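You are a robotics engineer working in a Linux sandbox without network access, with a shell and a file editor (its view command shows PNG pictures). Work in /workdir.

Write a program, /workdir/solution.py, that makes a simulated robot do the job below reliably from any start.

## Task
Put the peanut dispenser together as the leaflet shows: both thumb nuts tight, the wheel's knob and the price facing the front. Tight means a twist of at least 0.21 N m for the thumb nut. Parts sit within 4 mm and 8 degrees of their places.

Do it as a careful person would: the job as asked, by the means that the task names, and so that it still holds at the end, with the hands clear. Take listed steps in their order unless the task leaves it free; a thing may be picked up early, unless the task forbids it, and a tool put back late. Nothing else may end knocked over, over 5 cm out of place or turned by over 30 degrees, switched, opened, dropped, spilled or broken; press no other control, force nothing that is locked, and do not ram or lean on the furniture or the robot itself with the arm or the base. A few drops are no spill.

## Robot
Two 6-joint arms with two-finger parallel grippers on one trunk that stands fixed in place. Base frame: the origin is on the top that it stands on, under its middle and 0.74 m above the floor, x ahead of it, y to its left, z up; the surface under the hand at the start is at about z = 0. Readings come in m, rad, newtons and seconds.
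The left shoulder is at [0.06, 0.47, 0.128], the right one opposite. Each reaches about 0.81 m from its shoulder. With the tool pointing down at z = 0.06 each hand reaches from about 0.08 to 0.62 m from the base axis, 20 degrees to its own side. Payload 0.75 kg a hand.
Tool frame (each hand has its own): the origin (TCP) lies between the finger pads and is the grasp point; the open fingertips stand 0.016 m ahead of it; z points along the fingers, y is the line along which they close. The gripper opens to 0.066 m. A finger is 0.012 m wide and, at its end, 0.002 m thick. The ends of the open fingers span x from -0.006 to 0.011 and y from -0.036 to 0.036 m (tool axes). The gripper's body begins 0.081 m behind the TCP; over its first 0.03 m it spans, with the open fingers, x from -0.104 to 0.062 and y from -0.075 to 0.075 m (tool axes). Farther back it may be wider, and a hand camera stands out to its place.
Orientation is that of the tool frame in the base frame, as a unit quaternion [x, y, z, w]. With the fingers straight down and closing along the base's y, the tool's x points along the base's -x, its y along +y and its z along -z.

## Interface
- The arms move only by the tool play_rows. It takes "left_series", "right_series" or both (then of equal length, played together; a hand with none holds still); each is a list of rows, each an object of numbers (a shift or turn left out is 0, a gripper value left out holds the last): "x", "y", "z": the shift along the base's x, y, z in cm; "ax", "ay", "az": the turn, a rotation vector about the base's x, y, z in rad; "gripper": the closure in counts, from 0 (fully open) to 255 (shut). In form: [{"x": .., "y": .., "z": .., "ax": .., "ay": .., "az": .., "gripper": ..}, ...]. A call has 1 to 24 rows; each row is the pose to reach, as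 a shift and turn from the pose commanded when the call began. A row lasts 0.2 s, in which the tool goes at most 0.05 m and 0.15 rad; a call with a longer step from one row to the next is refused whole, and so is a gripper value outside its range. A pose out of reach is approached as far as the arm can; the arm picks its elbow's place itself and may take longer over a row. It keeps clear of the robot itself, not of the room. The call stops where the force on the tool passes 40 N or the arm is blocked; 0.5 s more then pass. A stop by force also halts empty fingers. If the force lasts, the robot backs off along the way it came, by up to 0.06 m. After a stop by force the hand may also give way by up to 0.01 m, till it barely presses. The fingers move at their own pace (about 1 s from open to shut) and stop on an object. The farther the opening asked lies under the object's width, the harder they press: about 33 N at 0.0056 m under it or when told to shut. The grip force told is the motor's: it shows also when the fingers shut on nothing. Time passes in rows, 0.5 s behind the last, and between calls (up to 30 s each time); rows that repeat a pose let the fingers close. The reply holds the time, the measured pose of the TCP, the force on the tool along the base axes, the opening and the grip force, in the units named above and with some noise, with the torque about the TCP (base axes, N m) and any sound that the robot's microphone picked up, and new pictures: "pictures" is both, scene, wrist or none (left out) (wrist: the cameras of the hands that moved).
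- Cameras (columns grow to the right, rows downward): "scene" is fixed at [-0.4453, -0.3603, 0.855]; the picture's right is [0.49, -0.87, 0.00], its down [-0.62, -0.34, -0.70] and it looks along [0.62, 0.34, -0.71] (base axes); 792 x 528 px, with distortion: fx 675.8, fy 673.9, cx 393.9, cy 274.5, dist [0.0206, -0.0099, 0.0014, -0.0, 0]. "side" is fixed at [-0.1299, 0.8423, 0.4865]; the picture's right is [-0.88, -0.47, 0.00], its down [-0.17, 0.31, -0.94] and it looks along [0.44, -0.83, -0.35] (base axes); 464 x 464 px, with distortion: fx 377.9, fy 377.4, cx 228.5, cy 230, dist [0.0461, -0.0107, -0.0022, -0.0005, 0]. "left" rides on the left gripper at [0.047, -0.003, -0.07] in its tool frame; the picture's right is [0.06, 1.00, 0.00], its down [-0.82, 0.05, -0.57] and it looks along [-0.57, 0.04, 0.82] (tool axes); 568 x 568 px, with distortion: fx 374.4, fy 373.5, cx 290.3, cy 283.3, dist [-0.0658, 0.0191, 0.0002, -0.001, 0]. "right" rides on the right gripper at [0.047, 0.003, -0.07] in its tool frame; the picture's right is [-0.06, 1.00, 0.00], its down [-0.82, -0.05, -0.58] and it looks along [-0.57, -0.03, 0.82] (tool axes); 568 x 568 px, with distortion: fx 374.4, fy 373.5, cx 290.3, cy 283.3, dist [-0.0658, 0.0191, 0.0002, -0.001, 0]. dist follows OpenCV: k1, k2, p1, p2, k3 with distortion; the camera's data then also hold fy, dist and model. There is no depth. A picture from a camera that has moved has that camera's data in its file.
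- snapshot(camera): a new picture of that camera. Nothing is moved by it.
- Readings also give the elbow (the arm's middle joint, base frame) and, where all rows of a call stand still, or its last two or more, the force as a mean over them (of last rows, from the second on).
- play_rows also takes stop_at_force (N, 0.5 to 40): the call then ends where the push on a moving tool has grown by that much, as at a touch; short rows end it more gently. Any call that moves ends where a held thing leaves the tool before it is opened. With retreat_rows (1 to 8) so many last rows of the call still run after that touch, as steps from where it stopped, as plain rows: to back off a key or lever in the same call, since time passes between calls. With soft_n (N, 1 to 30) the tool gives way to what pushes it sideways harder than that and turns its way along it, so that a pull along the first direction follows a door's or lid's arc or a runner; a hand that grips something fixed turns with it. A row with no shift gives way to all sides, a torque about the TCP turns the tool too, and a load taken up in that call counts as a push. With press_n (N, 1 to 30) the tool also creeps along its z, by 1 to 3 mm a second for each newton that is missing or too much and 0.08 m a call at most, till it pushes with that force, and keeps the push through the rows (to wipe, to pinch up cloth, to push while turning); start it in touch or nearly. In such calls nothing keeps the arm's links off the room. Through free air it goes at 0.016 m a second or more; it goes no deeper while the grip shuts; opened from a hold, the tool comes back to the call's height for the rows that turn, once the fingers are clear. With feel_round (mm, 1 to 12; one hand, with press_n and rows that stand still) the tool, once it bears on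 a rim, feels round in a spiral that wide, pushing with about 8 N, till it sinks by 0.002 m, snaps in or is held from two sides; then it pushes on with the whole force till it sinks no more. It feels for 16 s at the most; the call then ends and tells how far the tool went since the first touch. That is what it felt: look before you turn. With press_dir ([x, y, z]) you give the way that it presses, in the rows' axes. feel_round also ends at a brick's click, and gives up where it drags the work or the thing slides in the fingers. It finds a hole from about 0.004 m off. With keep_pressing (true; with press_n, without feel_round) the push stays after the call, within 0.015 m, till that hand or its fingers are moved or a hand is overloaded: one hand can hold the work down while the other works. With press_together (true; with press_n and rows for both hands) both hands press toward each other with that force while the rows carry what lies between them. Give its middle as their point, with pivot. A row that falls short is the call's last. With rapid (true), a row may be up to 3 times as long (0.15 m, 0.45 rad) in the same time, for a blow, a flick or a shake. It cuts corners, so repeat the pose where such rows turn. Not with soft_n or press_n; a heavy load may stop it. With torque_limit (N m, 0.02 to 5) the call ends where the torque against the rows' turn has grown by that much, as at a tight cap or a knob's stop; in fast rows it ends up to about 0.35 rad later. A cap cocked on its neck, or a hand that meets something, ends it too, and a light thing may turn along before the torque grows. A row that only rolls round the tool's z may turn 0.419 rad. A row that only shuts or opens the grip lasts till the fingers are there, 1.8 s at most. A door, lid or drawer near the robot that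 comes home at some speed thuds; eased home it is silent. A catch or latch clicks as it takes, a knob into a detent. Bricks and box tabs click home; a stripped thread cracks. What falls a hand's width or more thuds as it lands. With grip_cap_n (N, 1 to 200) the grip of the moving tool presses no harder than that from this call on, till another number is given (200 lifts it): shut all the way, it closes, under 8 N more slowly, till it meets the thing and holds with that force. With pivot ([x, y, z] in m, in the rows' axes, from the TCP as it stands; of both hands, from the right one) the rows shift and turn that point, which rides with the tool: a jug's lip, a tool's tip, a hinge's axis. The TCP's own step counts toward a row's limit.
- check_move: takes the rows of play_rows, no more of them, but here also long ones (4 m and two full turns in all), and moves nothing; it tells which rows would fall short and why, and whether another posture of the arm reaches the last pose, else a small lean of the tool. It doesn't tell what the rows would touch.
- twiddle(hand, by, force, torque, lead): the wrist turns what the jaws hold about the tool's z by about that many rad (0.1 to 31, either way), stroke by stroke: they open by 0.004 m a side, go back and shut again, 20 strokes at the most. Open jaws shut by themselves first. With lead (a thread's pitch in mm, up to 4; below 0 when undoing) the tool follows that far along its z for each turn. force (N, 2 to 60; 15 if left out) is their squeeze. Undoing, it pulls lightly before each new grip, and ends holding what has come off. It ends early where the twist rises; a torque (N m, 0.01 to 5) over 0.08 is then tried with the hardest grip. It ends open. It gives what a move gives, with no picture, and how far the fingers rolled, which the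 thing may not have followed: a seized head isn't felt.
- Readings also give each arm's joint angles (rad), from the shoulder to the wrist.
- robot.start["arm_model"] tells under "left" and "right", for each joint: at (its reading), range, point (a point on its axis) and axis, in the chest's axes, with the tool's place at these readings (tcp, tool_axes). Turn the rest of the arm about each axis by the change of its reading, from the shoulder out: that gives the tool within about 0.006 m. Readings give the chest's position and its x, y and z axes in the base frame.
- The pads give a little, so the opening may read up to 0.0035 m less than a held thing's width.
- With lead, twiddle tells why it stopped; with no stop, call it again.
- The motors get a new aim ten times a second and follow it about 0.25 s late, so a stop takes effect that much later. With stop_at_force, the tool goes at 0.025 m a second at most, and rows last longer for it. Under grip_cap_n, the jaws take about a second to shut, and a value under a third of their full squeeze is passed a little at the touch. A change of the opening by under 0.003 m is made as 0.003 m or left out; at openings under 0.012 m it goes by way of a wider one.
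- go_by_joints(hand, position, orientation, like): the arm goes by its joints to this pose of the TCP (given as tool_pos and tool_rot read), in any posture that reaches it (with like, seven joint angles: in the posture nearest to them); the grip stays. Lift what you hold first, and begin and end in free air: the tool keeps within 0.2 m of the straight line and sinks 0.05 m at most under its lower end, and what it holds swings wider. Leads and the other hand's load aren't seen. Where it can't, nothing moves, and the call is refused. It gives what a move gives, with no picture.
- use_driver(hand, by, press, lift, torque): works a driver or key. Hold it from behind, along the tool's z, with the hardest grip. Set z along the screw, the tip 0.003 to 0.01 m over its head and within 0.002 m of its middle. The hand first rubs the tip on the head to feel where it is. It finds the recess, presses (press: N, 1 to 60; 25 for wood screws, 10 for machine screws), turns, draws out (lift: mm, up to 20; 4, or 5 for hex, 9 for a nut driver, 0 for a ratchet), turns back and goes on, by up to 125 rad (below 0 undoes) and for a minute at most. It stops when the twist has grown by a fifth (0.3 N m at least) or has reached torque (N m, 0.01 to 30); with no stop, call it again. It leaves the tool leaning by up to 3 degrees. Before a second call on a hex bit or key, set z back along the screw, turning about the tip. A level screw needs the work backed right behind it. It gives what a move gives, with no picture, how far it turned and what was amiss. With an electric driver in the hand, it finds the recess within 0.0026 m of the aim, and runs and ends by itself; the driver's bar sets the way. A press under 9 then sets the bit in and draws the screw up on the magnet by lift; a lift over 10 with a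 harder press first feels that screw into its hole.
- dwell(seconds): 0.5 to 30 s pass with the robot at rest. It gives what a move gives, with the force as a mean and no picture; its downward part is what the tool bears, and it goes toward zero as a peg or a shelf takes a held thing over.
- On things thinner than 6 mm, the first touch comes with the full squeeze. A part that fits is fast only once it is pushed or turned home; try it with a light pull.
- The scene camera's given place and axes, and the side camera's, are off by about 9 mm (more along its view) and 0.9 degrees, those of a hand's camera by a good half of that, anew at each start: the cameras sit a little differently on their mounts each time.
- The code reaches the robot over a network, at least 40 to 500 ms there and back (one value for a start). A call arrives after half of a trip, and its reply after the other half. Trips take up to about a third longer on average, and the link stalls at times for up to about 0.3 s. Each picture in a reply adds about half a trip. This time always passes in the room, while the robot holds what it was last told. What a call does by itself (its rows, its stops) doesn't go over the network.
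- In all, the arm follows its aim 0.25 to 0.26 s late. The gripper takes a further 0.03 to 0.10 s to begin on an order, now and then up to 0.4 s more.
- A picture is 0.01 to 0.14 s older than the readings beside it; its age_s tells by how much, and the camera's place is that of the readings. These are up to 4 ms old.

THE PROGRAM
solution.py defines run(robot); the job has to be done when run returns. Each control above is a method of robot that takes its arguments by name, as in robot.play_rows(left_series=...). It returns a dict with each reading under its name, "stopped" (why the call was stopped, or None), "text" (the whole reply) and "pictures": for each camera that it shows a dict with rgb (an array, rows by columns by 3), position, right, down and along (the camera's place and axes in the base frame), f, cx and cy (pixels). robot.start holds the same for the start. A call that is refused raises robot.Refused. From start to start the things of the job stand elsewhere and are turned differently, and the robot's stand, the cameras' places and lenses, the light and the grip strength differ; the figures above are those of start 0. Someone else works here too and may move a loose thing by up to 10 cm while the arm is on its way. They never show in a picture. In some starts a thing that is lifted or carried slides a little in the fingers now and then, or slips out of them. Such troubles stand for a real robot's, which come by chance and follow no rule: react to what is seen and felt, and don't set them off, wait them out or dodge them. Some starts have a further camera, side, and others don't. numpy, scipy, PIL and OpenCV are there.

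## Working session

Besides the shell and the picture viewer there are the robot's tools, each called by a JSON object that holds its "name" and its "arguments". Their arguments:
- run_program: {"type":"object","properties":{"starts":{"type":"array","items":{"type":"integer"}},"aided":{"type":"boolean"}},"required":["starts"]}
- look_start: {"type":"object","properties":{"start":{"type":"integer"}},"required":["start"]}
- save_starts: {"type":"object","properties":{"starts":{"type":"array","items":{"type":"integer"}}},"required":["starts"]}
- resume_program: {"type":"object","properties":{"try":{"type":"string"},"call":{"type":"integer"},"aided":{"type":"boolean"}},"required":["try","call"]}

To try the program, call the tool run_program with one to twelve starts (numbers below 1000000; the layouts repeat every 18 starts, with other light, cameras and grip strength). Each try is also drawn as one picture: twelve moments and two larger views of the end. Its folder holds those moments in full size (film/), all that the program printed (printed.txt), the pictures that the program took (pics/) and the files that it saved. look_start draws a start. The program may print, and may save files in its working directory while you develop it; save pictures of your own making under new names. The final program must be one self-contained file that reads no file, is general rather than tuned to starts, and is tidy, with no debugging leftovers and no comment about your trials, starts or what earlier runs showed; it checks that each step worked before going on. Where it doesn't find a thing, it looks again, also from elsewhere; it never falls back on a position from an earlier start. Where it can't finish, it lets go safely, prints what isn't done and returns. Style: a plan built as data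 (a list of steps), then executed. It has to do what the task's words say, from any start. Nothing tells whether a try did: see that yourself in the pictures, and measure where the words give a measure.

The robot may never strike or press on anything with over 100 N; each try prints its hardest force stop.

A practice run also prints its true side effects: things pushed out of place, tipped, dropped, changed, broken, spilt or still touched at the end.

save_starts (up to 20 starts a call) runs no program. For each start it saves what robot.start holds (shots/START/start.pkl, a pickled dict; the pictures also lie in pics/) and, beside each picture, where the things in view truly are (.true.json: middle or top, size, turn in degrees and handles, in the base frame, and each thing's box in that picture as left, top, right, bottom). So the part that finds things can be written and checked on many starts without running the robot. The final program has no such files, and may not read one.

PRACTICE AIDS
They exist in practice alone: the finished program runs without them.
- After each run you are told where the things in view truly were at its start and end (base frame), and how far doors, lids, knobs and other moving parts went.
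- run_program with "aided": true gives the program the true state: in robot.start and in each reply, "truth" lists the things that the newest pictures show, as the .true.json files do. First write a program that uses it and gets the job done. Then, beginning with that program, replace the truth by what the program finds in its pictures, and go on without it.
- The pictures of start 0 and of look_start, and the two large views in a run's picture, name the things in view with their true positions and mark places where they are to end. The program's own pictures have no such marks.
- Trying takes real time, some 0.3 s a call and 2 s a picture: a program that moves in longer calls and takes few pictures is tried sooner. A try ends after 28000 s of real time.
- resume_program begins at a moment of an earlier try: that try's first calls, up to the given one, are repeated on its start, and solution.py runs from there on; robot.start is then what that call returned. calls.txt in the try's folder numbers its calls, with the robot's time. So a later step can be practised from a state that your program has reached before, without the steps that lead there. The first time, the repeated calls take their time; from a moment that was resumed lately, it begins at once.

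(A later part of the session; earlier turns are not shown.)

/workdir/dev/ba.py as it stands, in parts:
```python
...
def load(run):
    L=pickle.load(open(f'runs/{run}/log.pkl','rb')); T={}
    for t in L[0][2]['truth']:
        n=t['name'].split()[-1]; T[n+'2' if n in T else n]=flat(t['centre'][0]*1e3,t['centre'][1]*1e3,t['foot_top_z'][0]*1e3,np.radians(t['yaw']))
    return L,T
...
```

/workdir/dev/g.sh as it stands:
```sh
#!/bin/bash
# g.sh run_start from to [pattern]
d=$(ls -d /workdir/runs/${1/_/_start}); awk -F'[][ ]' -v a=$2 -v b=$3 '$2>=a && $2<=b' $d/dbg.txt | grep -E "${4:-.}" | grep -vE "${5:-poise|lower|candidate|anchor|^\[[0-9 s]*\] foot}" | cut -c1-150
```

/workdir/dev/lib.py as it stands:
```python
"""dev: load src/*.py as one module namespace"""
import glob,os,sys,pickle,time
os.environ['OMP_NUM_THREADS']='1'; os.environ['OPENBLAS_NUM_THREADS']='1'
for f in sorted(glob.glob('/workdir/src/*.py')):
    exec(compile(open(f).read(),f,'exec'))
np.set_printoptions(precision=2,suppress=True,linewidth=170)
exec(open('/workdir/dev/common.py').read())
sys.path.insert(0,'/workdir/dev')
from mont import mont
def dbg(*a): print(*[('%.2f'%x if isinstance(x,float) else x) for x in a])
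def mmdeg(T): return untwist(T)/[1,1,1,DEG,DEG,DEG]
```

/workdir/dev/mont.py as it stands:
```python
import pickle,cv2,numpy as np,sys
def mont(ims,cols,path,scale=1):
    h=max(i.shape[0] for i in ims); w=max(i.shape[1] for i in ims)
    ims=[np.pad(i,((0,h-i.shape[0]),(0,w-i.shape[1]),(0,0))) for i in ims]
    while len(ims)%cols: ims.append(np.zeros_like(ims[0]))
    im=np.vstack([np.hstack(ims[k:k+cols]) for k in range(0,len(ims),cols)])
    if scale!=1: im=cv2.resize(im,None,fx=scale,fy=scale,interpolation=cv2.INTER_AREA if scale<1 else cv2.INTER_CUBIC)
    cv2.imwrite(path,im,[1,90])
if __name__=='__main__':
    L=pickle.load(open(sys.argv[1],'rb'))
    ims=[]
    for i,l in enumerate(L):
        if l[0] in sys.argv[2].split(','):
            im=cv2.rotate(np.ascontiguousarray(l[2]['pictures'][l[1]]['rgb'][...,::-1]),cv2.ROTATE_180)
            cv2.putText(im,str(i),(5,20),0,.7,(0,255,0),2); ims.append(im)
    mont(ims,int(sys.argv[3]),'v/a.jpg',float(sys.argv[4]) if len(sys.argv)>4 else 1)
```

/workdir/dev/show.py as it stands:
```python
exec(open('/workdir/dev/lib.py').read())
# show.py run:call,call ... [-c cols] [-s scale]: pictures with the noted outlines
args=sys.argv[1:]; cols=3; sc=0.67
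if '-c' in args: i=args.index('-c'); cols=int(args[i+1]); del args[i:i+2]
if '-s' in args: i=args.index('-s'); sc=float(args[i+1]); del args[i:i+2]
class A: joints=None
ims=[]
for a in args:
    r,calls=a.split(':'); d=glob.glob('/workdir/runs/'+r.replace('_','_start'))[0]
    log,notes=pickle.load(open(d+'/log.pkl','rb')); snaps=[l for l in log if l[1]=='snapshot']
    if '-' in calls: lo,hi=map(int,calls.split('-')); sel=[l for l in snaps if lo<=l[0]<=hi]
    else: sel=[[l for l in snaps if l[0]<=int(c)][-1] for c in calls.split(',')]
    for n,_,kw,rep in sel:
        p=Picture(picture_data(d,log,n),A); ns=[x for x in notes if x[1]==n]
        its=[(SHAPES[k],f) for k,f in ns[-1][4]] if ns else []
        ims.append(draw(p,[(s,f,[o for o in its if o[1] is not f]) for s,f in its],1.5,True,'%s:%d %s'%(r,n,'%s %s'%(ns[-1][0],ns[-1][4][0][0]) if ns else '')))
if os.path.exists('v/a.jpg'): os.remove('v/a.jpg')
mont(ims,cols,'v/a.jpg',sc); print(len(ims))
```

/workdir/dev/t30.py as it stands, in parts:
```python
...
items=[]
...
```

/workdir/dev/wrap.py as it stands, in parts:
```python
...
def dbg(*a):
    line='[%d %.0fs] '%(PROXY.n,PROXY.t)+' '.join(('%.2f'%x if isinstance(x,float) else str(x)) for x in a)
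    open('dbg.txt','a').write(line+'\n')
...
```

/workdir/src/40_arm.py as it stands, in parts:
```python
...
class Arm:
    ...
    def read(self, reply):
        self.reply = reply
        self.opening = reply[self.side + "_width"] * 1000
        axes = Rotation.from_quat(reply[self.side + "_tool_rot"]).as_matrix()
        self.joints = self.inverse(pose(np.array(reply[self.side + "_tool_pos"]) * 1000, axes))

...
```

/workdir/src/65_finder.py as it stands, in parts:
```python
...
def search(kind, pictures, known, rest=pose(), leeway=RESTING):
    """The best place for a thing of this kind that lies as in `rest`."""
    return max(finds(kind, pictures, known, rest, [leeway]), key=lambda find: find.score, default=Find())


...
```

View /workdir/v/a.jpg

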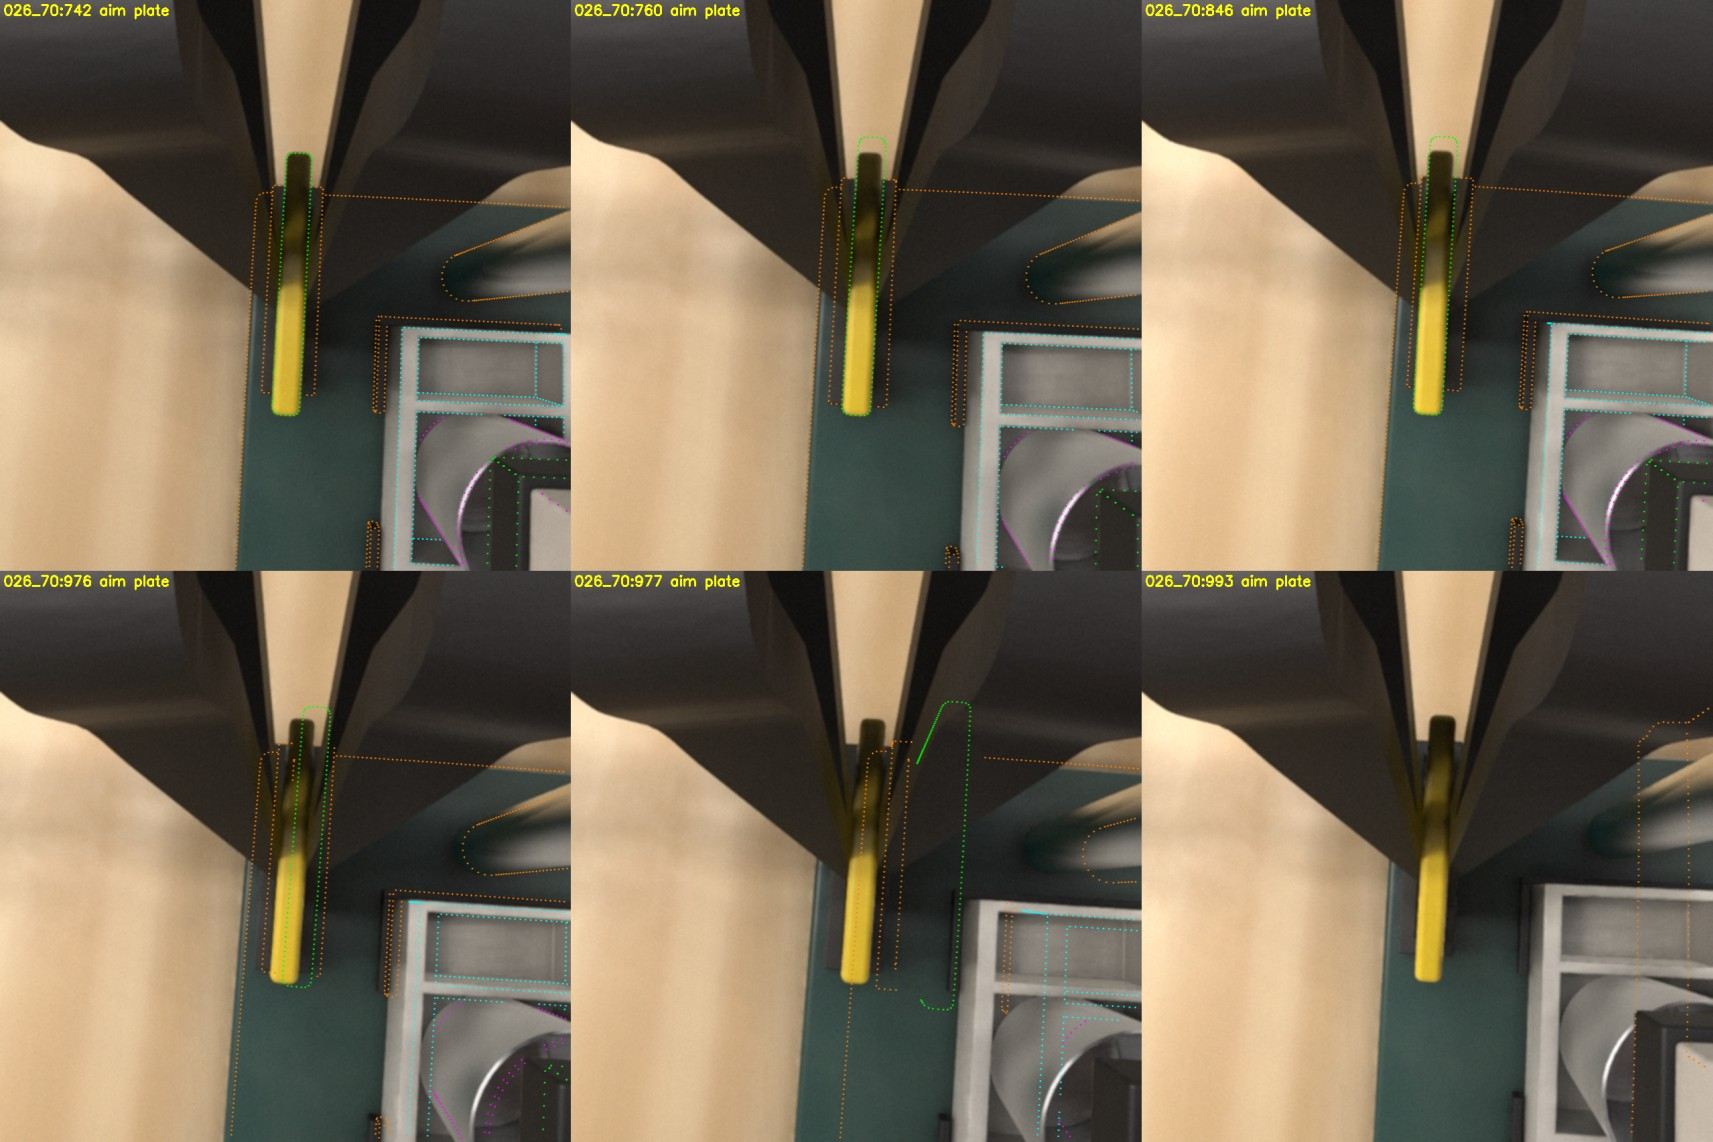

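```bash
cd /workdir && sed -n 1,/def.restore/p dev/wrap.py | head -70; cat > /tmp/t.py <<'EOF'
exec(open('/workdir/dev/lib.py').read())
for r in ('026_start70','026_start71'):
    log,notes=pickle.load(open('/workdir/runs/'+r+'/log.pkl','rb'))
    print(r,[(x[1],'%.0e'%abs(x[4][-1][1][:3,:3]@x[4][-1][1][:3,:3].T-np.eye(3)).max()) for x in notes if x[0]=='aim' and x[1]>640])
EOF
python /tmp/t.py; dev/g.sh 026_71 600 1030 "FETCH|ATTEMPT|TROUBLE" | sed -n '/FETCH hopper/,$p'
```

```text
import pickle,time
np.set_printoptions(precision=2,suppress=True,linewidth=170)
class Proxy:
    """logs every call"""
    def __init__(s,r): s.r=r; s.start=r.start; s.n=0; s.log=[(0,'start',{},s.strip(r.start))]; s.notes=[]; s.moves=[]; s.t0=time.time(); s.t=0; s.truth=r.start.get('truth'); s.ck=0
    def strip(s,rep):
        rep=dict(rep); rep['pictures']={k:{a:b for a,b in v.items() if a!='rgb'} for k,v in (rep.get('pictures') or {}).items()}; return rep
    def __getattr__(s,name):
        f=getattr(s.r,name)
        if not callable(f) or isinstance(f,type): return f
        def g(**kw):
            rep=f(**kw); s.n+=1; s.log.append((s.n,name,kw,s.strip(rep))); s.t=rep.get('time_s',s.t)
            for v in (rep.get('pictures') or {}).values(): v['call']=s.n
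            if rep.get('truth'): s.truth=rep['truth']
            return rep
        return g
    def save(s): pickle.dump((s.log,s.notes),open('log.pkl','wb')); pickle.dump(s.moves,open('moves.pkl','wb'))
PROXY=None
def dbg(*a):
    line='[%d %.0fs] '%(PROXY.n,PROXY.t)+' '.join(('%.2f'%x if isinstance(x,float) else str(x)) for x in a)
    open('dbg.txt','a').write(line+'\n')
def mmdeg(T): return untwist(T)/[1,1,1,DEG,DEG,DEG]
def note(tag,picture,items,*info):
    dbg(tag,*[i[0] for i in items[:1]],*info)
    PROXY.notes.append((tag,picture.call,picture.arm.side,None,[(k,inv(picture.frame)@f) for k,f in items],[round(x,2) for x in info if isinstance(x,float)]))
def checkpoint(job):
    r=PROXY; k=r.ck; r.ck+=1
    arms=[{kk:v for kk,v in a.__dict__.items() if kk not in('hold','robot','load')} for a in job.arms]
    for a in arms: a['reply']={kk:v for kk,v in a['reply'].items() if kk!='pictures'}
    st=dict(arms=arms,things=[(t.kind,t.frame) for t in job.bench.things],loose=[job.bench.things.index(t) for t in job.loose],built={n:job.bench.things.index(t) for n,t in job.built.items()},done=job.done,last_seen=job.last_seen)
    pickle.dump(st,open('ck%d.pkl'%k,'wb'))
    dbg('CHECKPOINT',k,job.pending[0].name if job.pending else 'end','call',r.n,'real %.0fs'%(time.time()-r.t0),'cpu %.0fs'%time.process_time()); r.save()
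def restore(robot,path):
026_start70 [(642, '9e-14'), (653, '4e-15'), (678, '4e-15'), (685, '4e-15'), (696, '4e-15'), (726, '2e-15'), (732, '8e-15'), (742, '2e-14'), (760, '7e-14'), (761, '2e-13'), (783, '6e-13'), (784, '2e-12'), (792, '5e-12'), (793, '2e-11'), (802, '5e-11'), (803, '1e-10'), (813, '4e-10'), (814, '1e-09'), (830, '4e-09'), (846, '1e-08'), (868, '4e-08'), (869, '1e-07'), (888, '3e-07'), (889, '9e-07'), (911, '3e-06'), (912, '9e-06'), (933, '3e-05'), (934, '8e-05'), (949, '2e-04'), (950, '7e-04'), (966, '2e-03'), (967, '6e-03'), (976, '2e-02'), (977, '9e-02'), (993, '4e-01')]
026_start71 [(658, '4e-15'), (662, '1e-14'), (670, '3e-14'), (677, '1e-13'), (686, '4e-15'), (709, '3e-14'), (711, '9e-14'), (727, '3e-13'), (736, '2e-12'), (753, '7e-12'), (770, '2e-11'), (787, '7e-11'), (803, '2e-10'), (817, '6e-10'), (835, '3e-09'), (853, '9e-09'), (869, '3e-08'), (879, '8e-08'), (895, '2e-07'), (913, '1e-06'), (929, '3e-06'), (934, '1e-05'), (939, '3e-05'), (943, '9e-05'), (948, '3e-04'), (966, '8e-04'), (977, '2e-03'), (992, '7e-03'), (1010, '2e-02'), (1016, '6e-02'), (1055, '5e-15'), (1079, '2e-14'), (1081, '5e-14'), (1090, '2e-13'), (1101, '3e-15'), (1128, '3e-15'), (1132, '3e-15'), (1147, '4e-15'), (1173, '5e-15'), (1175, '1e-14'), (1195, '4e-14')]
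[684 1209s] FETCH hopper hopper right tilt 20 [0.84] None
[726 1270s] ATTEMPT hopper [0. 0.] [0.58 1.77 8.26] 3.76 q2 1.37
[735 1281s] ATTEMPT hopper [0. 0.] [-2.33 -1.19  9.5 ] 5.00 q2 1.36
[752 1302s] ATTEMPT hopper [0. 0.] [-1.41  0.95 10.57] 6.07 q2 1.36
[769 1325s] ATTEMPT hopper [0. 0.] [-1.89  0.27 10.33] 5.83 q2 1.37
[786 1345s] ATTEMPT hopper [0. 0.] [-2.15 -0.01 10.22] 5.72 q2 1.37
[802 1364s] ATTEMPT hopper [0. 0.] [-0.98  2.25 10.21] 5.71 q2 1.35
[816 1381s] ATTEMPT hopper [0. 0.] [ 0.95 -0.33  9.17] 4.67 q2 1.36
[834 1403s] ATTEMPT hopper [0. 0.] [ 0.33 -0.42  9.65] 5.15 q2 1.34
[852 1427s] ATTEMPT hopper [-0.25  0.25] [ 1.4   0.97 10.58] 6.08 q2 1.29
[868 1448s] ATTEMPT hopper [-0.25  0.25] [ 0.31  0.12 10.6 ] 6.10 q2 1.25
[878 1462s] ATTEMPT hopper [-0.5  -0.25] [-1.44  0.05 11.2 ] 6.70 q2 1.22
[894 1483s] ATTEMPT hopper [-0.5  -0.25] [-2.01  0.77 10.24] 5.74 q2 1.21
[912 1506s] ATTEMPT hopper [-0.5  -0.25] [-0.71 -1.25 10.21] 5.71 q2 1.19
[928 1527s] ATTEMPT hopper [-0.25  0.25] [-1.71 -0.9  10.92] 6.42 q2 1.12
[933 1535s] ATTEMPT hopper [-0.25  0.5 ] [-3.96  1.49 10.77] 6.27 q2 1.09
[938 1543s] ATTEMPT hopper [-0.25  0.5 ] [-2.35  0.07 10.9 ] 6.40 q2 1.10
[942 1549s] ATTEMPT hopper [-0.25  0.5 ] [-1.18  2.91 11.08] 6.58 q2 1.10
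[947 1557s] ATTEMPT hopper [-0.25  0.5 ] [-1.78  1.37 10.73] 6.23 q2 1.10
[965 1580s] ATTEMPT hopper [-0.25  0.5 ] [-0.37  0.68  9.76] 5.26 q2 1.11
[976 1595s] ATTEMPT hopper [-0.25 -0.5 ] [-1.68 -0.86  9.95] 5.45 q2 1.06
[991 1615s] ATTEMPT hopper [ 0.   -0.75] [ 0.93 -0.53  9.59] 5.09 q2 1.07
[1009 1639s] ATTEMPT hopper [-0.25 -0.25] [ 0.82 -0.25  9.72] 5.22 q2 1.05
[1015 1648s] ATTEMPT hopper [-0.25 -0.25] [ 0.87  0.06 10.02] 5.52 q2 1.06
[1021 1656s] ATTEMPT hopper [-0.5  -0.25] [ 0.42 -1.19 10.44] 5.94 q2 1.06
[1021 1656s] TROUBLE the hopper does not go in
```

```bash
cd /workdir && dev/g.sh 026_71 684 900 "." "poise|candidate|anchor|lower|aim |route" | head -90; python dev/show.py 026_71:686,711,753,853,929,992 -c 3
```

```text
[684 1209s]    track 0.71 692 [-0.27  0.3  -0.36 -0.01 -0.06  0.06]
[684 1209s] placed wheel 0.71 320 0.52 -0.95 [ 2.75  0.6  -0.85  0.26 -9.25 -0.03]
[684 1209s] CHECKPOINT 8 hopper call 684 real 1919s cpu 58s
[684 1209s] FETCH hopper hopper right tilt 20 [0.84] None
[685 1214s]       sweep 2.32 [ 1.78 -5.19  1.42 -2.14 -8.45  4.62]
[686 1214s]    track 0.71 758 [-0.79 -0.04  0.71  0.16 -0.25 -0.08]
[686 1214s]    host 0.78 366 [-0.15  0.17  0.    0.    0.05 -0.  ]
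[687 1218s]       sweep 2.06 [ 2.2   4.47 -3.09 -0.25 -5.12  5.14]
[688 1218s] take hopper 0.73 [-1.12 -0.19  1.84 -0.43  0.16 -0.3 ]
[691 1221s] take hopper 0.73 [ 0.43  0.02  0.44  0.1  -0.2   0.12]
[703 1237s] gripped 55.20 25.30 [-0.2  -0.   -0.02  0.   -0.    0.  ]
[706 1242s]       sweep 2.17 [-0.    2.1   4.12  1.55 -0.72 -2.83]
[707 1246s]       sweep 3.09 [ 1.86  7.4  -1.72 -0.06  0.61 -1.27]
[708 1248s]       sweep 1.01 [ 0.72  0.46 -3.85 -2.09  1.63  0.09]
[709 1248s]    in hand 0.68 601 [-1.26  0.    3.9   0.27 -0.19  0.25]
[709 1248s]    track 0.64 624 [ 0.26  0.05  1.84 -0.55 -0.54 -0.25]
[709 1248s]    host 0.55 109 [-1.02 -0.23  0.    0.   -0.   -0.96]
[709 1248s]    at [ 1.1   0.22 27.33 -0.97  0.22  1.1 ]
[711 1251s]    in hand 0.70 601 [-0.01  0.    0.04  0.    0.03 -0.01]
[711 1251s]    track 0.62 575 [-0.5  -0.02 -0.78 -0.18 -0.16  0.11]
[711 1251s]    host 0.00 0 [-0. -0.  0. -0. -0. -0.]
[711 1251s]    at [-0.11  0.35 13.16  0.04  0.48 -0.34]
[726 1270s] ATTEMPT hopper [0. 0.] [0.58 1.77 8.26] 3.76 q2 1.37
[727 1270s]    in hand 0.74 601 [ 0.01  0.    0.   -0.02 -0.03 -0.01]
[727 1270s]    track 0.65 472 [-0.26 -0.03 -0.23 -0.14 -0.09  0.25]
[727 1270s]    host 0.00 0 [-0. -0.  0. -0. -0. -0.]
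[727 1270s]    at [ 0.6   2.06  8.48 -0.12  0.12 -0.19]
[735 1281s] ATTEMPT hopper [0. 0.] [-2.33 -1.19  9.5 ] 5.00 q2 1.36
[736 1281s]    in hand 0.67 601 [-0.    0.   -0.01 -0.    0.02  0.  ]
[736 1281s]    track 0.67 557 [-0.38 -0.05 -2.08 -0.88 -0.35  0.37]
[736 1281s]    host 0.82 61 [ 0.02  0.53 -0.    0.    0.    0.06]
[736 1281s]    at [-2.36 -0.77 11.64 -0.32  0.99 -0.41]
[752 1302s] ATTEMPT hopper [0. 0.] [-1.41  0.95 10.57] 6.07 q2 1.36
[753 1302s]    in hand 0.69 601 [-0.01  0.    0.02  0.01  0.02  0.  ]
[753 1302s]    track 0.57 570 [-0.3  -0.35  0.31 -0.08 -0.01 -0.63]
[753 1302s]    host 0.83 47 [-0.32  0.    0.    0.    0.    0.33]
[753 1302s]    at [-1.8   1.22 10.24  0.24  0.66  0.35]
[769 1325s] ATTEMPT hopper [0. 0.] [-1.89  0.27 10.33] 5.83 q2 1.37
[770 1325s]    in hand 0.70 601 [-0.   -0.   -0.    0.02  0.04  0.01]
[770 1325s]    track 0.65 567 [-0.03  0.19 -0.17 -0.11 -0.12 -0.33]
[770 1325s]    host 0.85 60 [ 0.03 -0.03  0.    0.    0.    0.62]
[770 1325s]    at [-1.77  0.26 10.51  0.31  0.88  0.54]
[786 1345s] ATTEMPT hopper [0. 0.] [-2.15 -0.01 10.22] 5.72 q2 1.37
[787 1345s]    in hand 0.70 601 [ 0.03 -0.   -0.01  0.01  0.04  0.01]
[787 1345s]    track 0.66 594 [-0.26  0.71  0.42 -0.13 -0.07 -0.35]
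[787 1345s]    host 0.82 60 [-0.2   0.45 -0.    0.    0.01  0.34]
[787 1345s]    at [-1.54  0.24  9.82 -0.48  1.19 -0.13]
[802 1364s] ATTEMPT hopper [0. 0.] [-0.98  2.25 10.21] 5.71 q2 1.35
[803 1364s]    in hand 0.69 601 [-0.02  0.01 -0.   -0.    0.14 -0.  ]
[803 1364s]    track 0.64 573 [ 0.04 -0.56 -0.01 -0.21 -0.04 -0.01]
[803 1364s]    host 0.83 64 [-0.17  0.53  0.    0.    0.    0.75]
[803 1364s]    at [-1.73  2.21 10.23  0.03  0.61  0.02]
[816 1381s] ATTEMPT hopper [0. 0.] [ 0.95 -0.33  9.17] 4.67 q2 1.36
[817 1381s]    in hand 0.71 602 [ 0.07 -0.   -0.08  0.19  1.27  0.07]
[817 1381s]    track 0.69 592 [-0.17  0.1  -0.13  0.09 -0.08 -0.1 ]
[817 1381s]    host 0.00 0 [-0. -0.  0.  0. -0.  0.]
[817 1381s]    at [-1.03 -0.48  9.44 -0.76  1.8  -0.05]
[834 1403s] ATTEMPT hopper [0. 0.] [ 0.33 -0.42  9.65] 5.15 q2 1.34
[835 1403s]    in hand 0.70 602 [-0.   -0.   -0.11  0.12  1.56  0.02]
[835 1403s]    track 0.56 480 [ 0.34  3.25 -0.74 -0.18  0.05  1.07]
[835 1403s]    host 0.00 0 [-0. -0.  0.  0. -0.  0.]
[835 1403s]    at [ 1.11 -0.89 10.54 -0.18  2.09 -1.18]
[852 1427s] ATTEMPT hopper [-0.25  0.25] [ 1.4   0.97 10.58] 6.08 q2 1.29
[853 1427s]    in hand 0.71 590 [-0.02  0.03 -0.14 -0.09  1.55 -0.03]
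[853 1427s]    track 0.48 538 [-0.24  0.   -0.09 -0.13 -0.01  0.24]
[853 1427s]    host 0.77 24 [-0.53 -0.05  0.    0.    0.    0.07]
[853 1427s]    at [-1.02  1.37 10.84  0.6   1.99  0.11]
[868 1448s] ATTEMPT hopper [-0.25  0.25] [ 0.31  0.12 10.6 ] 6.10 q2 1.25
[869 1448s]    in hand 0.72 588 [ 0.03 -0.01 -0.11  0.06  2.14 -0.02]
[869 1448s]    track 0.44 488 [ 0.26 -0.84 -0.04  0.1  -0.05  0.05]
[869 1448s]    host 0.93 64 [ 0.03 -0.1  -0.    0.   -0.    0.39]
[869 1448s]    at [-3.97 -0.21 10.82  0.07  2.27 -0.4 ]
[878 1462s] ATTEMPT hopper [-0.5  -0.25] [-1.44  0.05 11.2 ] 6.70 q2 1.22
[879 1462s]    in hand 0.72 589 [-0.06 -0.   -0.01  0.01  0.18  0.01]
[879 1462s]    track 0.42 431 [-0.66 -0.01  0.46  0.03 -0.08 -0.08]
[879 1462s]    host 0.00 0 [-0. -0.  0. -0. -0. -0.]
[879 1462s]    at [-1.67  0.69 10.74  0.14  0.52 -0.27]
[894 1483s] ATTEMPT hopper [-0.5  -0.25] [-2.01  0.77 10.24] 5.74 q2 1.21
[895 1483s]    in hand 0.71 590 [ 0.12 -0.01 -0.12  0.08  1.8  -0.01]
[895 1483s]    track 0.43 470 [ 0.64 -1.7   0.   -0.01 -0.05 -0.02]
[895 1483s]    host 0.00 0 [-0. -0.  0.  0.  0.  0.]
[895 1483s]    at [-6.68  0.02 10.44 -0.16  2.17 -0.33]
6
```

View /workdir/v/a.jpg

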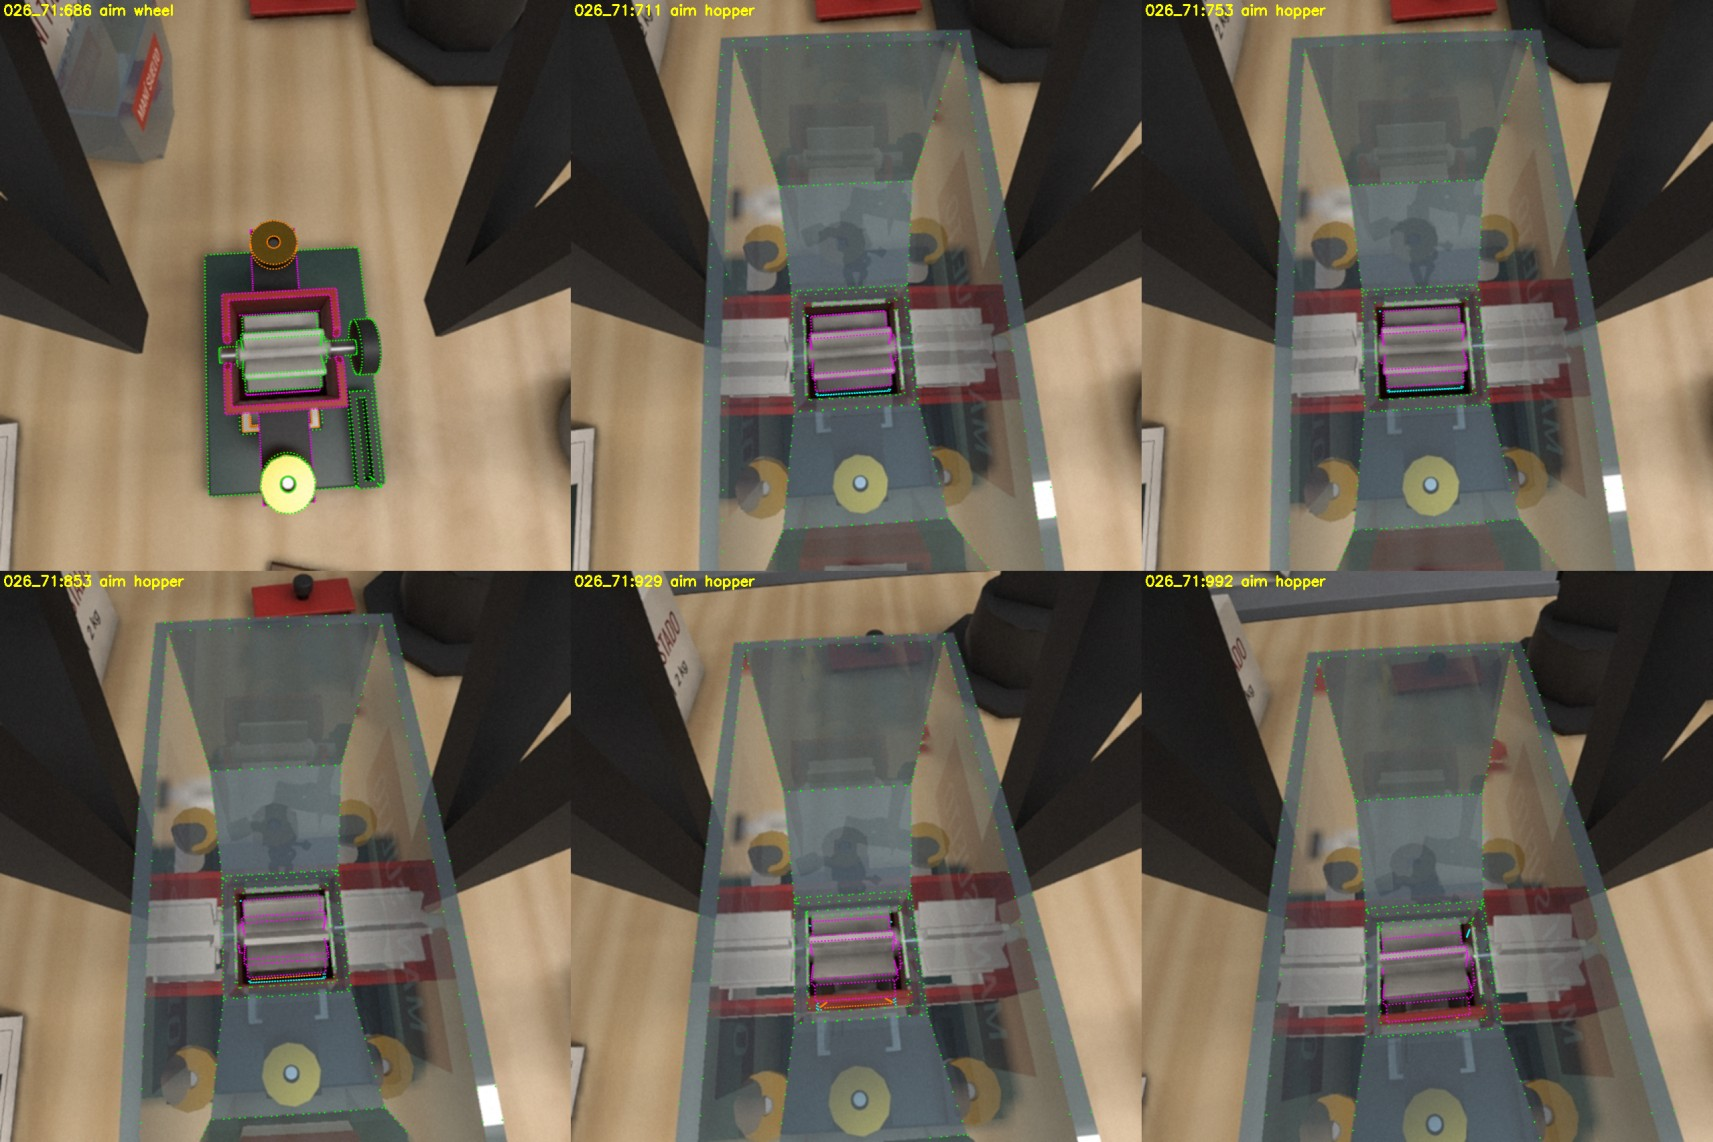

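```bash
cd /workdir && dev/g.sh 026_71 711 803 "poise|lower|ATTEMPT" "xxx" | cut -c1-150 | head -95; cat > /tmp/t.py <<'EOF'
import glob,re,collections
res=collections.defaultdict(list)
for d in sorted(glob.glob('/workdir/runs/02[1346]_start*')):
    n=0;name=None
    for l in open(d+'/dbg.txt'):
        if 'ATTEMPT' in l: n+=1; name=re.search(r'ATTEMPT (.*?) \[',l).group(1).split()[-1]
        elif ('FETCH' in l or 'END' in l) and n: res[name].append(n); n=0
for k,v in res.items(): print(k,sorted(v))
EOF
python /tmp/t.py
```

```text
[711 1251s]       poise [ 0.26  0.    0.7  -0.35] 2.16 [ 0.    2.84  2.47  0.    0.   -0.  ] [-1.  0. -1.  0.  1.  0.]
[712 1253s]       poise [ 0.68  0.    0.   -0.43] -1.74 [ 1.48 -3.77  0.    0.    0.   -6.81] [-1.  0. -3.  0.  1.  0.]
[713 1254s]       poise [-1.    0.   -0.25 -0.29] -2.52 [-2.15 -4.84 -0.    0.    0.   -0.  ] [-1.  0. -3.  0.  1.  0.]
[714 1255s]       poise [-1.1   0.   -1.35  0.2 ] -2.92 [-2.39 -2.68 -4.76  0.    0.    0.  ] [-1.  0. -3.  0.  7.  0.]
[715 1257s]       poise [-0.12  0.   -0.55  0.24] 0.49 [-0.    2.61 -1.92  0.    0.    0.  ] [-1.  0. -3.  1.  7. -1.]
[716 1258s]       poise [0.27 0.   0.49 0.31] 3.04 [0.   5.36 1.72 0.   0.   0.  ] [-1.  0. -3.  1.  7. -3.]
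[717 1259s]       poise [0.72 0.   1.48 0.35] -0.71 [ 1.55 -5.58  5.19  0.    0.    0.  ] [-1. -1. -3.  1.  7. -3.]
[718 1260s]       poise [-0.16  0.    1.01  0.13] 2.05 [-0.    1.71  3.55  0.    0.    0.  ] [-1. -1.  2.  1.  6. -3.]
[719 1262s]       poise [-0.51 -0.    0.1   0.13] -3.25 [-1.09 -7.39  0.    0.    0.    0.  ] [-1. -1. -1.  1.  6. -3.]
[720 1263s]       poise [-0.21  0.   -1.59  0.03] 0.18 [-0.    4.84 -5.6   0.    0.    0.  ] [-1. -1. -1.  1.  6. -3.]
[721 1264s]       poise [-0.51  0.   -0.72  0.09] 2.84 [-1.11  8.26 -2.54  0.    0.    0.  ] [-1. -1. -1.  1.  6. -3.]
[722 1265s]       poise [0.54 0.   0.42 0.12] -0.96 [ 1.18 -3.22  1.47  0.    0.    0.  ] [-1. -2. -1.  2.  6. -2.]
[723 1266s]       poise [-1.34  0.    0.48  0.24] -1.40 [-2.91 -4.4   1.68  0.    0.    0.  ] [-2. -2.  1.  2.  6. -2.]
[724 1268s]       poise [ 0.37  0.   -0.47  0.2 ] -2.68 [ 0.   -4.52 -1.65  0.    0.    0.  ] [-2. -2. -0.  2.  6. -2.]
[726 1270s]       lower 3.76 [-1.76  0.6 ] [0.   7.64 0.   0.   0.   0.  ] [-3.2, -4.5, -3.0]
[726 1270s] ATTEMPT hopper [0. 0.] [0.58 1.77 8.26] 3.76 q2 1.37
[727 1270s]       poise [ 2.02 -0.    0.53  0.07] -2.52 [ 4.38 -6.85  1.85  0.    0.    0.  ] [-2. -2. -0.  2.  6. -2.]
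[728 1272s]       poise [ 0.92  0.   -0.36 -0.09] 0.14 [ 2.    1.37 -0.    0.    0.   -0.  ] [-1. -2. -0.  2.  5. -2.]
[729 1273s]       poise [ 0.81  0.   -0.54 -0.1 ] 0.24 [ 1.76  2.1  -1.89  0.    0.   -0.  ] [ 1. -2. -0.  2.  5. -2.]
[730 1275s]       poise [1.19 0.   0.31 0.12] 2.12 [2.57 3.88 0.   0.   0.   0.  ] [ 1. -2. -0.  2.  5. -4.]
[731 1276s]       poise [-1.14  0.    0.75 -0.03] -1.41 [-2.48 -5.17  2.63  0.    0.   -0.  ] [-0. -3. -0.  2.  5. -4.]
[732 1277s]       poise [-0.48  0.    0.62  0.02] -1.74 [-1.04 -5.54  2.2   0.    0.    0.  ] [-0. -3.  2.  1.  5. -4.]
[733 1278s]       poise [ 1.22  0.   -1.   -0.02] -0.16 [ 2.66  2.5  -3.5   0.    0.   -0.  ] [-0. -3.  4.  1.  6. -4.]
[734 1280s]       poise [ 0.03  0.    0.25 -0.03] 1.82 [ 0.    3.35  0.    0.    0.   -0.  ] [-0. -3.  4.  1.  6. -3.]
[735 1281s]       lower 5.00 [ 1.17 -2.34] [0.   7.64 0.   0.   0.   0.  ] [-3.2, -5.3, -3.4]
[735 1281s] ATTEMPT hopper [0. 0.] [-2.33 -1.19  9.5 ] 5.00 q2 1.36
[736 1281s]       poise [-1.83  0.    2.1  -0.74] 0.64 [ -3.95  -4.57   7.4    0.     0.   -11.64] [-0. -3.  4.  1.  6. -3.]
[737 1284s]       poise [ 3.   -0.    1.04  0.08] -0.97 [  6.47  -6.66   3.68 -19.17   0.     0.  ] [-0. -3.  6.  1.  6. -3.]
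[738 1285s]       poise [-1.08  0.   -2.17  0.63] -0.57 [-2.32  4.77 -7.64  0.    0.   10.  ] [-1. -3.  3.  1.  4. -3.]
[739 1286s]       poise [ 1.    0.   -2.39  0.16] -0.18 [ 2.16  6.41 -8.42  0.    0.    0.  ] [-1. -3.  3.  1.  4.  6.]
[740 1288s]       poise [0.16 0.   1.13 0.06] 1.73 [0.   0.69 3.98 0.   0.   0.  ] [-1. -4.  3.  1.  4.  3.]
[741 1289s]       poise [-1.25  0.   -0.28 -0.15] -0.46 [-2.68 -0.27 -0.    0.    0.   -0.  ] [-1. -4.  1.  1.  4.  3.]
[742 1290s]       poise [-1.16  0.   -0.24 -0.14] -0.56 [-2.5  -0.61 -0.    0.    0.   -0.  ] [-1. -4.  1.  4.  4.  3.]
[743 1291s]       poise [-0.99  0.   -0.27 -0.3 ] -0.57 [-2.13 -0.54 -0.    0.    0.   -0.  ] [-1. -4.  1.  6.  4.  3.]
[744 1292s]       poise [-0.68  0.   -0.34 -0.44] -0.59 [-1.47 -0.36 -0.    0.    0.   -6.96] [-1. -4.  1.  7.  4.  3.]
[745 1294s]       poise [ 3.03  0.   -0.7   0.27] -2.47 [ 6.52 -3.18 -2.47  0.    0.    0.  ] [-1. -4.  1.  4.  4.  3.]
[746 1295s]       poise [0.22 0.   0.35 0.43] -0.31 [ 0.   -1.61  0.    0.    0.    6.83] [-0. -4.  1.  4.  5.  2.]
[747 1296s]       poise [-1.07  0.    1.17 -0.31] 1.56 [-2.3   0.09  4.13  0.    0.   -0.  ] [-0. -4.  1.  4.  5.  2.]
[748 1297s]       poise [ 2.    0.    0.67 -0.06] 1.37 [ 4.3   1.32  2.36  0.    0.   -0.  ] [-0. -4.  1.  2.  5.  2.]
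[749 1299s]       poise [ 0.09  0.   -0.67 -0.32] -0.21 [ 0.    1.45 -2.35  0.    0.   -0.  ] [-0. -4. -0.  2.  5.  2.]
[751 1301s]       lower 5.97 [-0.1   0.16] [0.   7.65 0.   0.   0.   0.  ] [-1.8, -4.9, -2.6]
[752 1302s]       lower 6.07 [-0.95 -1.41] [0.   7.64 0.   0.   0.   0.  ] [-4.3, -6.8, -2.7]
[752 1302s] ATTEMPT hopper [0. 0.] [-1.41  0.95 10.57] 6.07 q2 1.36
[753 1302s]       poise [-0.21 -0.    2.25  0.4 ] -0.76 [-0.   -7.91  7.91  0.    0.    0.  ] [-0. -4. -0.  2.  5.  2.]
[754 1307s]       poise [-0.9   0.    0.48  0.65] 0.81 [-1.95  0.41  1.69  0.    0.   10.28] [-0. -4.  1.  2.  5.  2.]
[755 1308s]       poise [ 1.51  0.   -0.87  0.28] 0.80 [ 3.25  4.33 -3.05  0.    0.    0.  ] [-0. -4.  1.  1.  5.  2.]
[756 1309s]       poise [-0.43  0.    0.66 -0.04] 3.23 [-0.93  5.24  2.33  0.    0.   -0.  ] [-1. -4.  1.  1.  5.  3.]
[757 1310s]       poise [-0.01  0.   -0.45  0.03] -0.55 [-0.    0.09 -1.6   0.    0.    0.  ] [-1. -3. -1.  1.  5.  3.]
[758 1312s]       poise [0.94 0.   0.19 0.18] -0.73 [ 2.01 -2.02  0.    0.    0.    0.  ] [-1. -3. -1.  1.  5.  3.]
[759 1313s]       poise [0.88 0.   0.28 0.17] -0.63 [ 1.89 -2.05  0.    0.    0.    0.  ] [ 1. -3. -1.  1.  5.  3.]
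[760 1314s]       poise [-0.42  0.    0.19 -0.01] -0.49 [-0.91 -1.62  0.    0.    0.   -0.  ] [ 0. -3. -1.  1.  5.  3.]
[761 1315s]       poise [0.94 0.   0.88 0.07] -0.01 [ 2.03 -2.37  3.08  0.    0.    0.  ] [ 0. -3. -1. -0.  5.  3.]
[762 1316s]       poise [-0.08  0.   -0.59  0.17] -0.66 [-0.    0.22 -2.08  0.    0.    0.  ] [ 0. -3.  4. -0.  5.  3.]
[763 1318s]       poise [-0.02  0.    1.63  0.25] 1.89 [-0.   -0.38  5.73  0.    0.    0.  ] [ 0. -3.  4. -0.  5. -1.]
[764 1319s]       poise [-0.95  0.    1.08 -0.05] -0.83 [-2.04 -4.88  3.8   0.    0.   -0.  ] [ 0. -3.  3. -0.  5. -1.]
[765 1320s]       poise [-0.99  0.    1.29 -0.17] -0.88 [-2.13 -5.58  4.53  0.    0.   -0.  ] [ 0. -3.  3.  0.  5. -1.]
[766 1321s]       poise [ 0.6   0.   -0.46 -0.4 ] -0.65 [ 1.3  -0.08 -1.61  0.    0.   -6.35] [ 0. -3.  4.  1.  6. -1.]
[768 1324s]       lower 6.32 [-0.31 -1.46] [0.   7.65 0.   0.   0.   0.  ] [-1.3, -2.2, 0.5]
[769 1325s]       lower 5.83 [-0.29 -1.88] [0.   7.62 0.   0.   0.   0.  ] [-3.4, -6.7, -0.7]
[769 1325s] ATTEMPT hopper [0. 0.] [-1.89  0.27 10.33] 5.83 q2 1.37
[770 1325s]       poise [-1.04  0.    1.75  0.5 ] -0.49 [-2.23 -6.01  6.15  0.    0.    7.86] [ 2. -3.  4.  1.  6. -1.]
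[771 1327s]       poise [ 0.47  0.   -1.72  0.3 ] -0.66 [ 1.02  3.44 -6.06  0.    0.    0.  ] [ 2. -3.  4.  1.  7. -1.]
[772 1328s]       poise [-3.16  0.   -0.91 -0.39] 1.63 [-6.81  5.9  -3.19  0.    0.   -0.  ] [-1. -3.  4.  1.  7.  0.]
[773 1329s]       poise [-0.49  0.    0.5  -0.02] -0.66 [-1.05 -2.85  1.75  0.    0.   -0.  ] [-1. -4.  4.  1.  7.  0.]
[774 1330s]       poise [ 1.42 -0.   -1.14  0.04] -4.86 [ 3.05 -7.3  -4.02  0.    0.    0.  ] [-1. -4. -0. -1.  7.  0.]
[775 1332s]       poise [ 0.52  0.   -1.88  0.19] -0.66 [ 1.13  3.89 -6.62  0.    0.    0.  ] [ 3. -4. -0. -1.  8. -1.]
[776 1333s]       poise [-0.28  0.   -0.66 -0.05] 2.74 [-0.    7.88 -2.31  0.    0.   -0.  ] [ 3. -4. -0. -1.  8.  0.]
[777 1334s]       poise [ 0.24  0.   -0.61  0.01] 0.90 [ 0.    3.73 -2.14  0.    0.    0.  ] [ 3. -3. -0. -1.  8.  0.]
[778 1335s]       poise [-0.5   0.   -0.25 -0.18] -0.18 [-1.07  0.27 -0.    0.    0.   -0.  ] [ 3. -3. -0. -1.  8.  1.]
[779 1337s]       poise [-0.39  0.    0.6  -0.17] 0.43 [-0.   -0.73  2.11  0.    0.   -0.  ] [ 3. -3. -0.  1.  8.  1.]
[780 1338s]       poise [-0.4   0.   -0.02 -0.04] -0.59 [-0.87 -1.25 -0.    0.    0.   -0.  ] [ 3. -3.  2.  1.  8.  1.]
[781 1339s]       poise [-0.46  0.    0.07 -0.05] -0.48 [-0.99 -1.28  0.    0.    0.   -0.  ] [ 3. -3.  2.  2.  8.  1.]
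[782 1340s]       poise [-0.44  0.   -0.06 -0.02] -0.49 [-0.95 -0.91 -0.    0.    0.   -0.  ] [ 3. -3.  2.  3.  8.  1.]
[783 1342s]       poise [-0.24  0.    0.34 -0.28] -0.71 [-0.   -2.51  0.    0.    0.   -0.  ] [ 3. -3.  2.  2.  8.  1.]
[784 1343s]       lower 5.81 [ 0.06 -1.55] [0.   7.64 0.   0.   0.   0.  ] [-2.9, -4.0, 3.6]
[785 1344s]       lower 5.80 [-0.01 -1.43] [ 0.   10.62  0.    0.    0.    0.  ] [-0.9, -3.2, 5.4]
[786 1345s]       lower 5.72 [-0.03 -2.15] [ 0.   13.62  0.    0.    0.    0.  ] [-1.7, -2.6, 7.8]
[786 1345s] ATTEMPT hopper [0. 0.] [-2.15 -0.01 10.22] 5.72 q2 1.37
[787 1345s]       poise [ 5.34 -0.    1.11  0.49] -1.18 [ 11.45  -7.12   3.89 -20.95   0.     7.77] [ 3. -3.  2.  2.  8.  1.]
[788 1347s]       poise [-1.33  0.   -0.37 -0.07] 0.95 [-2.87  3.04 -0.    0.    0.   -0.  ] [ 2. -3.  5.  2.  8.  1.]
[789 1349s]       poise [ 1.88  0.   -2.13  0.08] 0.94 [ 4.04  8.25 -7.51  0.    0.    0.  ] [ 2. -3.  5.  1.  8.  1.]
[790 1350s]       poise [-0.51  0.    0.81  0.12] 0.10 [-1.11 -2.07  2.86  0.    0.    0.  ] [ 1. -5.  5.  1.  8. -3.]
[791 1351s]       poise [-0.26  0.    1.2  -0.44] -0.78 [-0.   -5.05  4.23  0.    0.   -6.97] [ 1. -5.  4.  2.  8. -3.]
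[792 1352s]       poise [-0.34  0.    1.15 -0.29] -0.93 [-0.   -5.25  4.07  0.    0.   -0.  ] [ 1. -5.  4.  2.  8. -3.]
[793 1354s]       poise [-0.5   0.    1.14 -0.12] -1.08 [-1.07 -5.56  4.03  0.    0.   -0.  ] [ 1. -5.  5.  2.  8. -3.]
[794 1355s]       poise [ 1.34  0.   -2.91  0.18] -0.46 [  2.88   7.33 -10.24   0.     0.     0.  ] [ 1. -5.  3.  0.  6. -3.]
[795 1356s]       poise [ 1.1   0.   -2.58  0.08] -0.81 [ 2.37  5.62 -9.09  0.    0.    0.  ] [0. 2. 3. 0. 6. 8.]
[796 1357s]       poise [0.2  0.   1.02 0.37] 0.17 [ 0.   -2.42  3.58  0.    0.    0.  ] [3. 0. 3. 0. 6. 6.]
[797 1358s]       poise [-0.17  0.    0.85  0.13] -0.77 [-0.   -4.04  3.    0.    0.    0.  ] [3. 0. 6. 0. 6. 6.]
[798 1360s]       poise [-0.57  0.    1.   -0.11] -0.92 [-1.23 -4.83  3.52  0.    0.   -0.  ] [3. 0. 7. 0. 6. 6.]
[799 1361s]       poise [-0.26  0.    0.66 -0.06] -1.10 [-0.   -4.24  2.33  0.    0.   -0.  ] [3. 0. 7. 0. 6. 6.]
[800 1362s]       poise [-0.57  0.   -4.75 -0.09] -1.32 [ -1.22   7.86 -16.75   0.    18.16  -0.  ] [3. 0. 6. 0. 6. 6.]
[802 1364s]       lower 5.71 [-2.28 -0.92] [0.   7.63 0.   0.   0.   0.  ] [-4.0, -6.9, -1.6]
[802 1364s] ATTEMPT hopper [0. 0.] [-0.98  2.25 10.21] 5.71 q2 1.35
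[803 1364s]       poise [ 0.79 -0.    2.73  0.15] -0.77 [ 1.71 -9.2   9.64  0.    0.    0.  ] [ 3. -0.  6. -1.  6.  6.]
dish [1, 1, 1, 1, 1, 1, 1, 1, 1, 1, 1, 1, 1, 1, 1, 1, 2, 2, 2, 2, 2, 2, 2, 2, 2, 2, 2, 2, 3, 3, 3, 4, 4, 5, 6, 10]
cup [1, 1, 1, 1, 1, 1, 1, 1, 1, 1, 1, 1, 2, 2, 2, 2, 2, 2, 2, 2, 2, 2, 2, 2, 2, 2, 2, 2, 2, 2, 2, 2, 2, 3, 3, 4]
bridge [2, 2, 2, 2, 2, 2, 2, 2, 2, 2, 2, 2, 2, 2, 2, 2, 2, 2, 3, 3, 3, 3, 3, 3, 3, 3, 3, 3, 4, 4, 4, 4, 5, 5, 5, 6]
nut [1, 1, 1, 1, 1, 1, 1, 1, 1, 1, 1, 1, 1, 1, 1, 1, 1, 1, 1, 1, 1, 1, 1, 1, 1, 1, 1, 1, 1, 1, 1, 1, 1, 1, 1, 1, 1, 1, 1, 1, 1, 1, 1, 1, 1, 1, 1, 1, 2, 2, 2, 2, 2, 2, 2, 2, 2, 2, 2, 2, 2, 2, 2, 2, 3, 3, 3, 3, 3, 3, 3, 9]
spout [2, 2, 2, 2, 2, 2, 2, 2, 2, 2, 2, 2, 2, 2, 2, 2, 2, 2, 2, 2, 2, 2, 2, 2, 2, 2, 2, 2, 2, 2, 2, 2, 2, 2, 2]
housing [1, 1, 1, 1, 1, 1, 1, 1, 1, 1, 1, 1, 1, 1, 1, 1, 1, 1, 1, 1, 1, 1, 1, 1, 1, 1, 1, 2, 2, 2, 3, 3, 3, 3, 4]
wheel [2, 2, 2, 2, 2, 2, 2, 2, 2, 2, 2, 2, 2, 2, 2, 2, 2, 2, 2, 2, 2, 2, 2, 2, 2, 2, 2, 2, 2, 2, 3, 3, 3, 3, 3]
hopper [1, 1, 1, 1, 1, 1, 1, 1, 1, 1, 1, 1, 1, 1, 1, 1, 1, 1, 1, 1, 1, 1, 2, 2, 2, 2, 2, 2, 2, 2, 2, 2, 4, 5, 24]
lid [1, 1, 1, 1, 1, 1, 1, 1, 1, 1, 1, 1, 1, 1, 1, 1, 1, 1, 1, 1, 1, 1, 1, 1, 1, 1, 1, 2, 2, 2, 2, 2, 3, 7]
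plate [1, 1, 1, 1, 1, 1, 1, 1, 1, 1, 1, 1, 1, 1, 1, 1, 1, 1, 1, 1, 2, 2, 2, 2, 3, 3, 3, 3, 3, 4, 6, 16, 17, 18]
```

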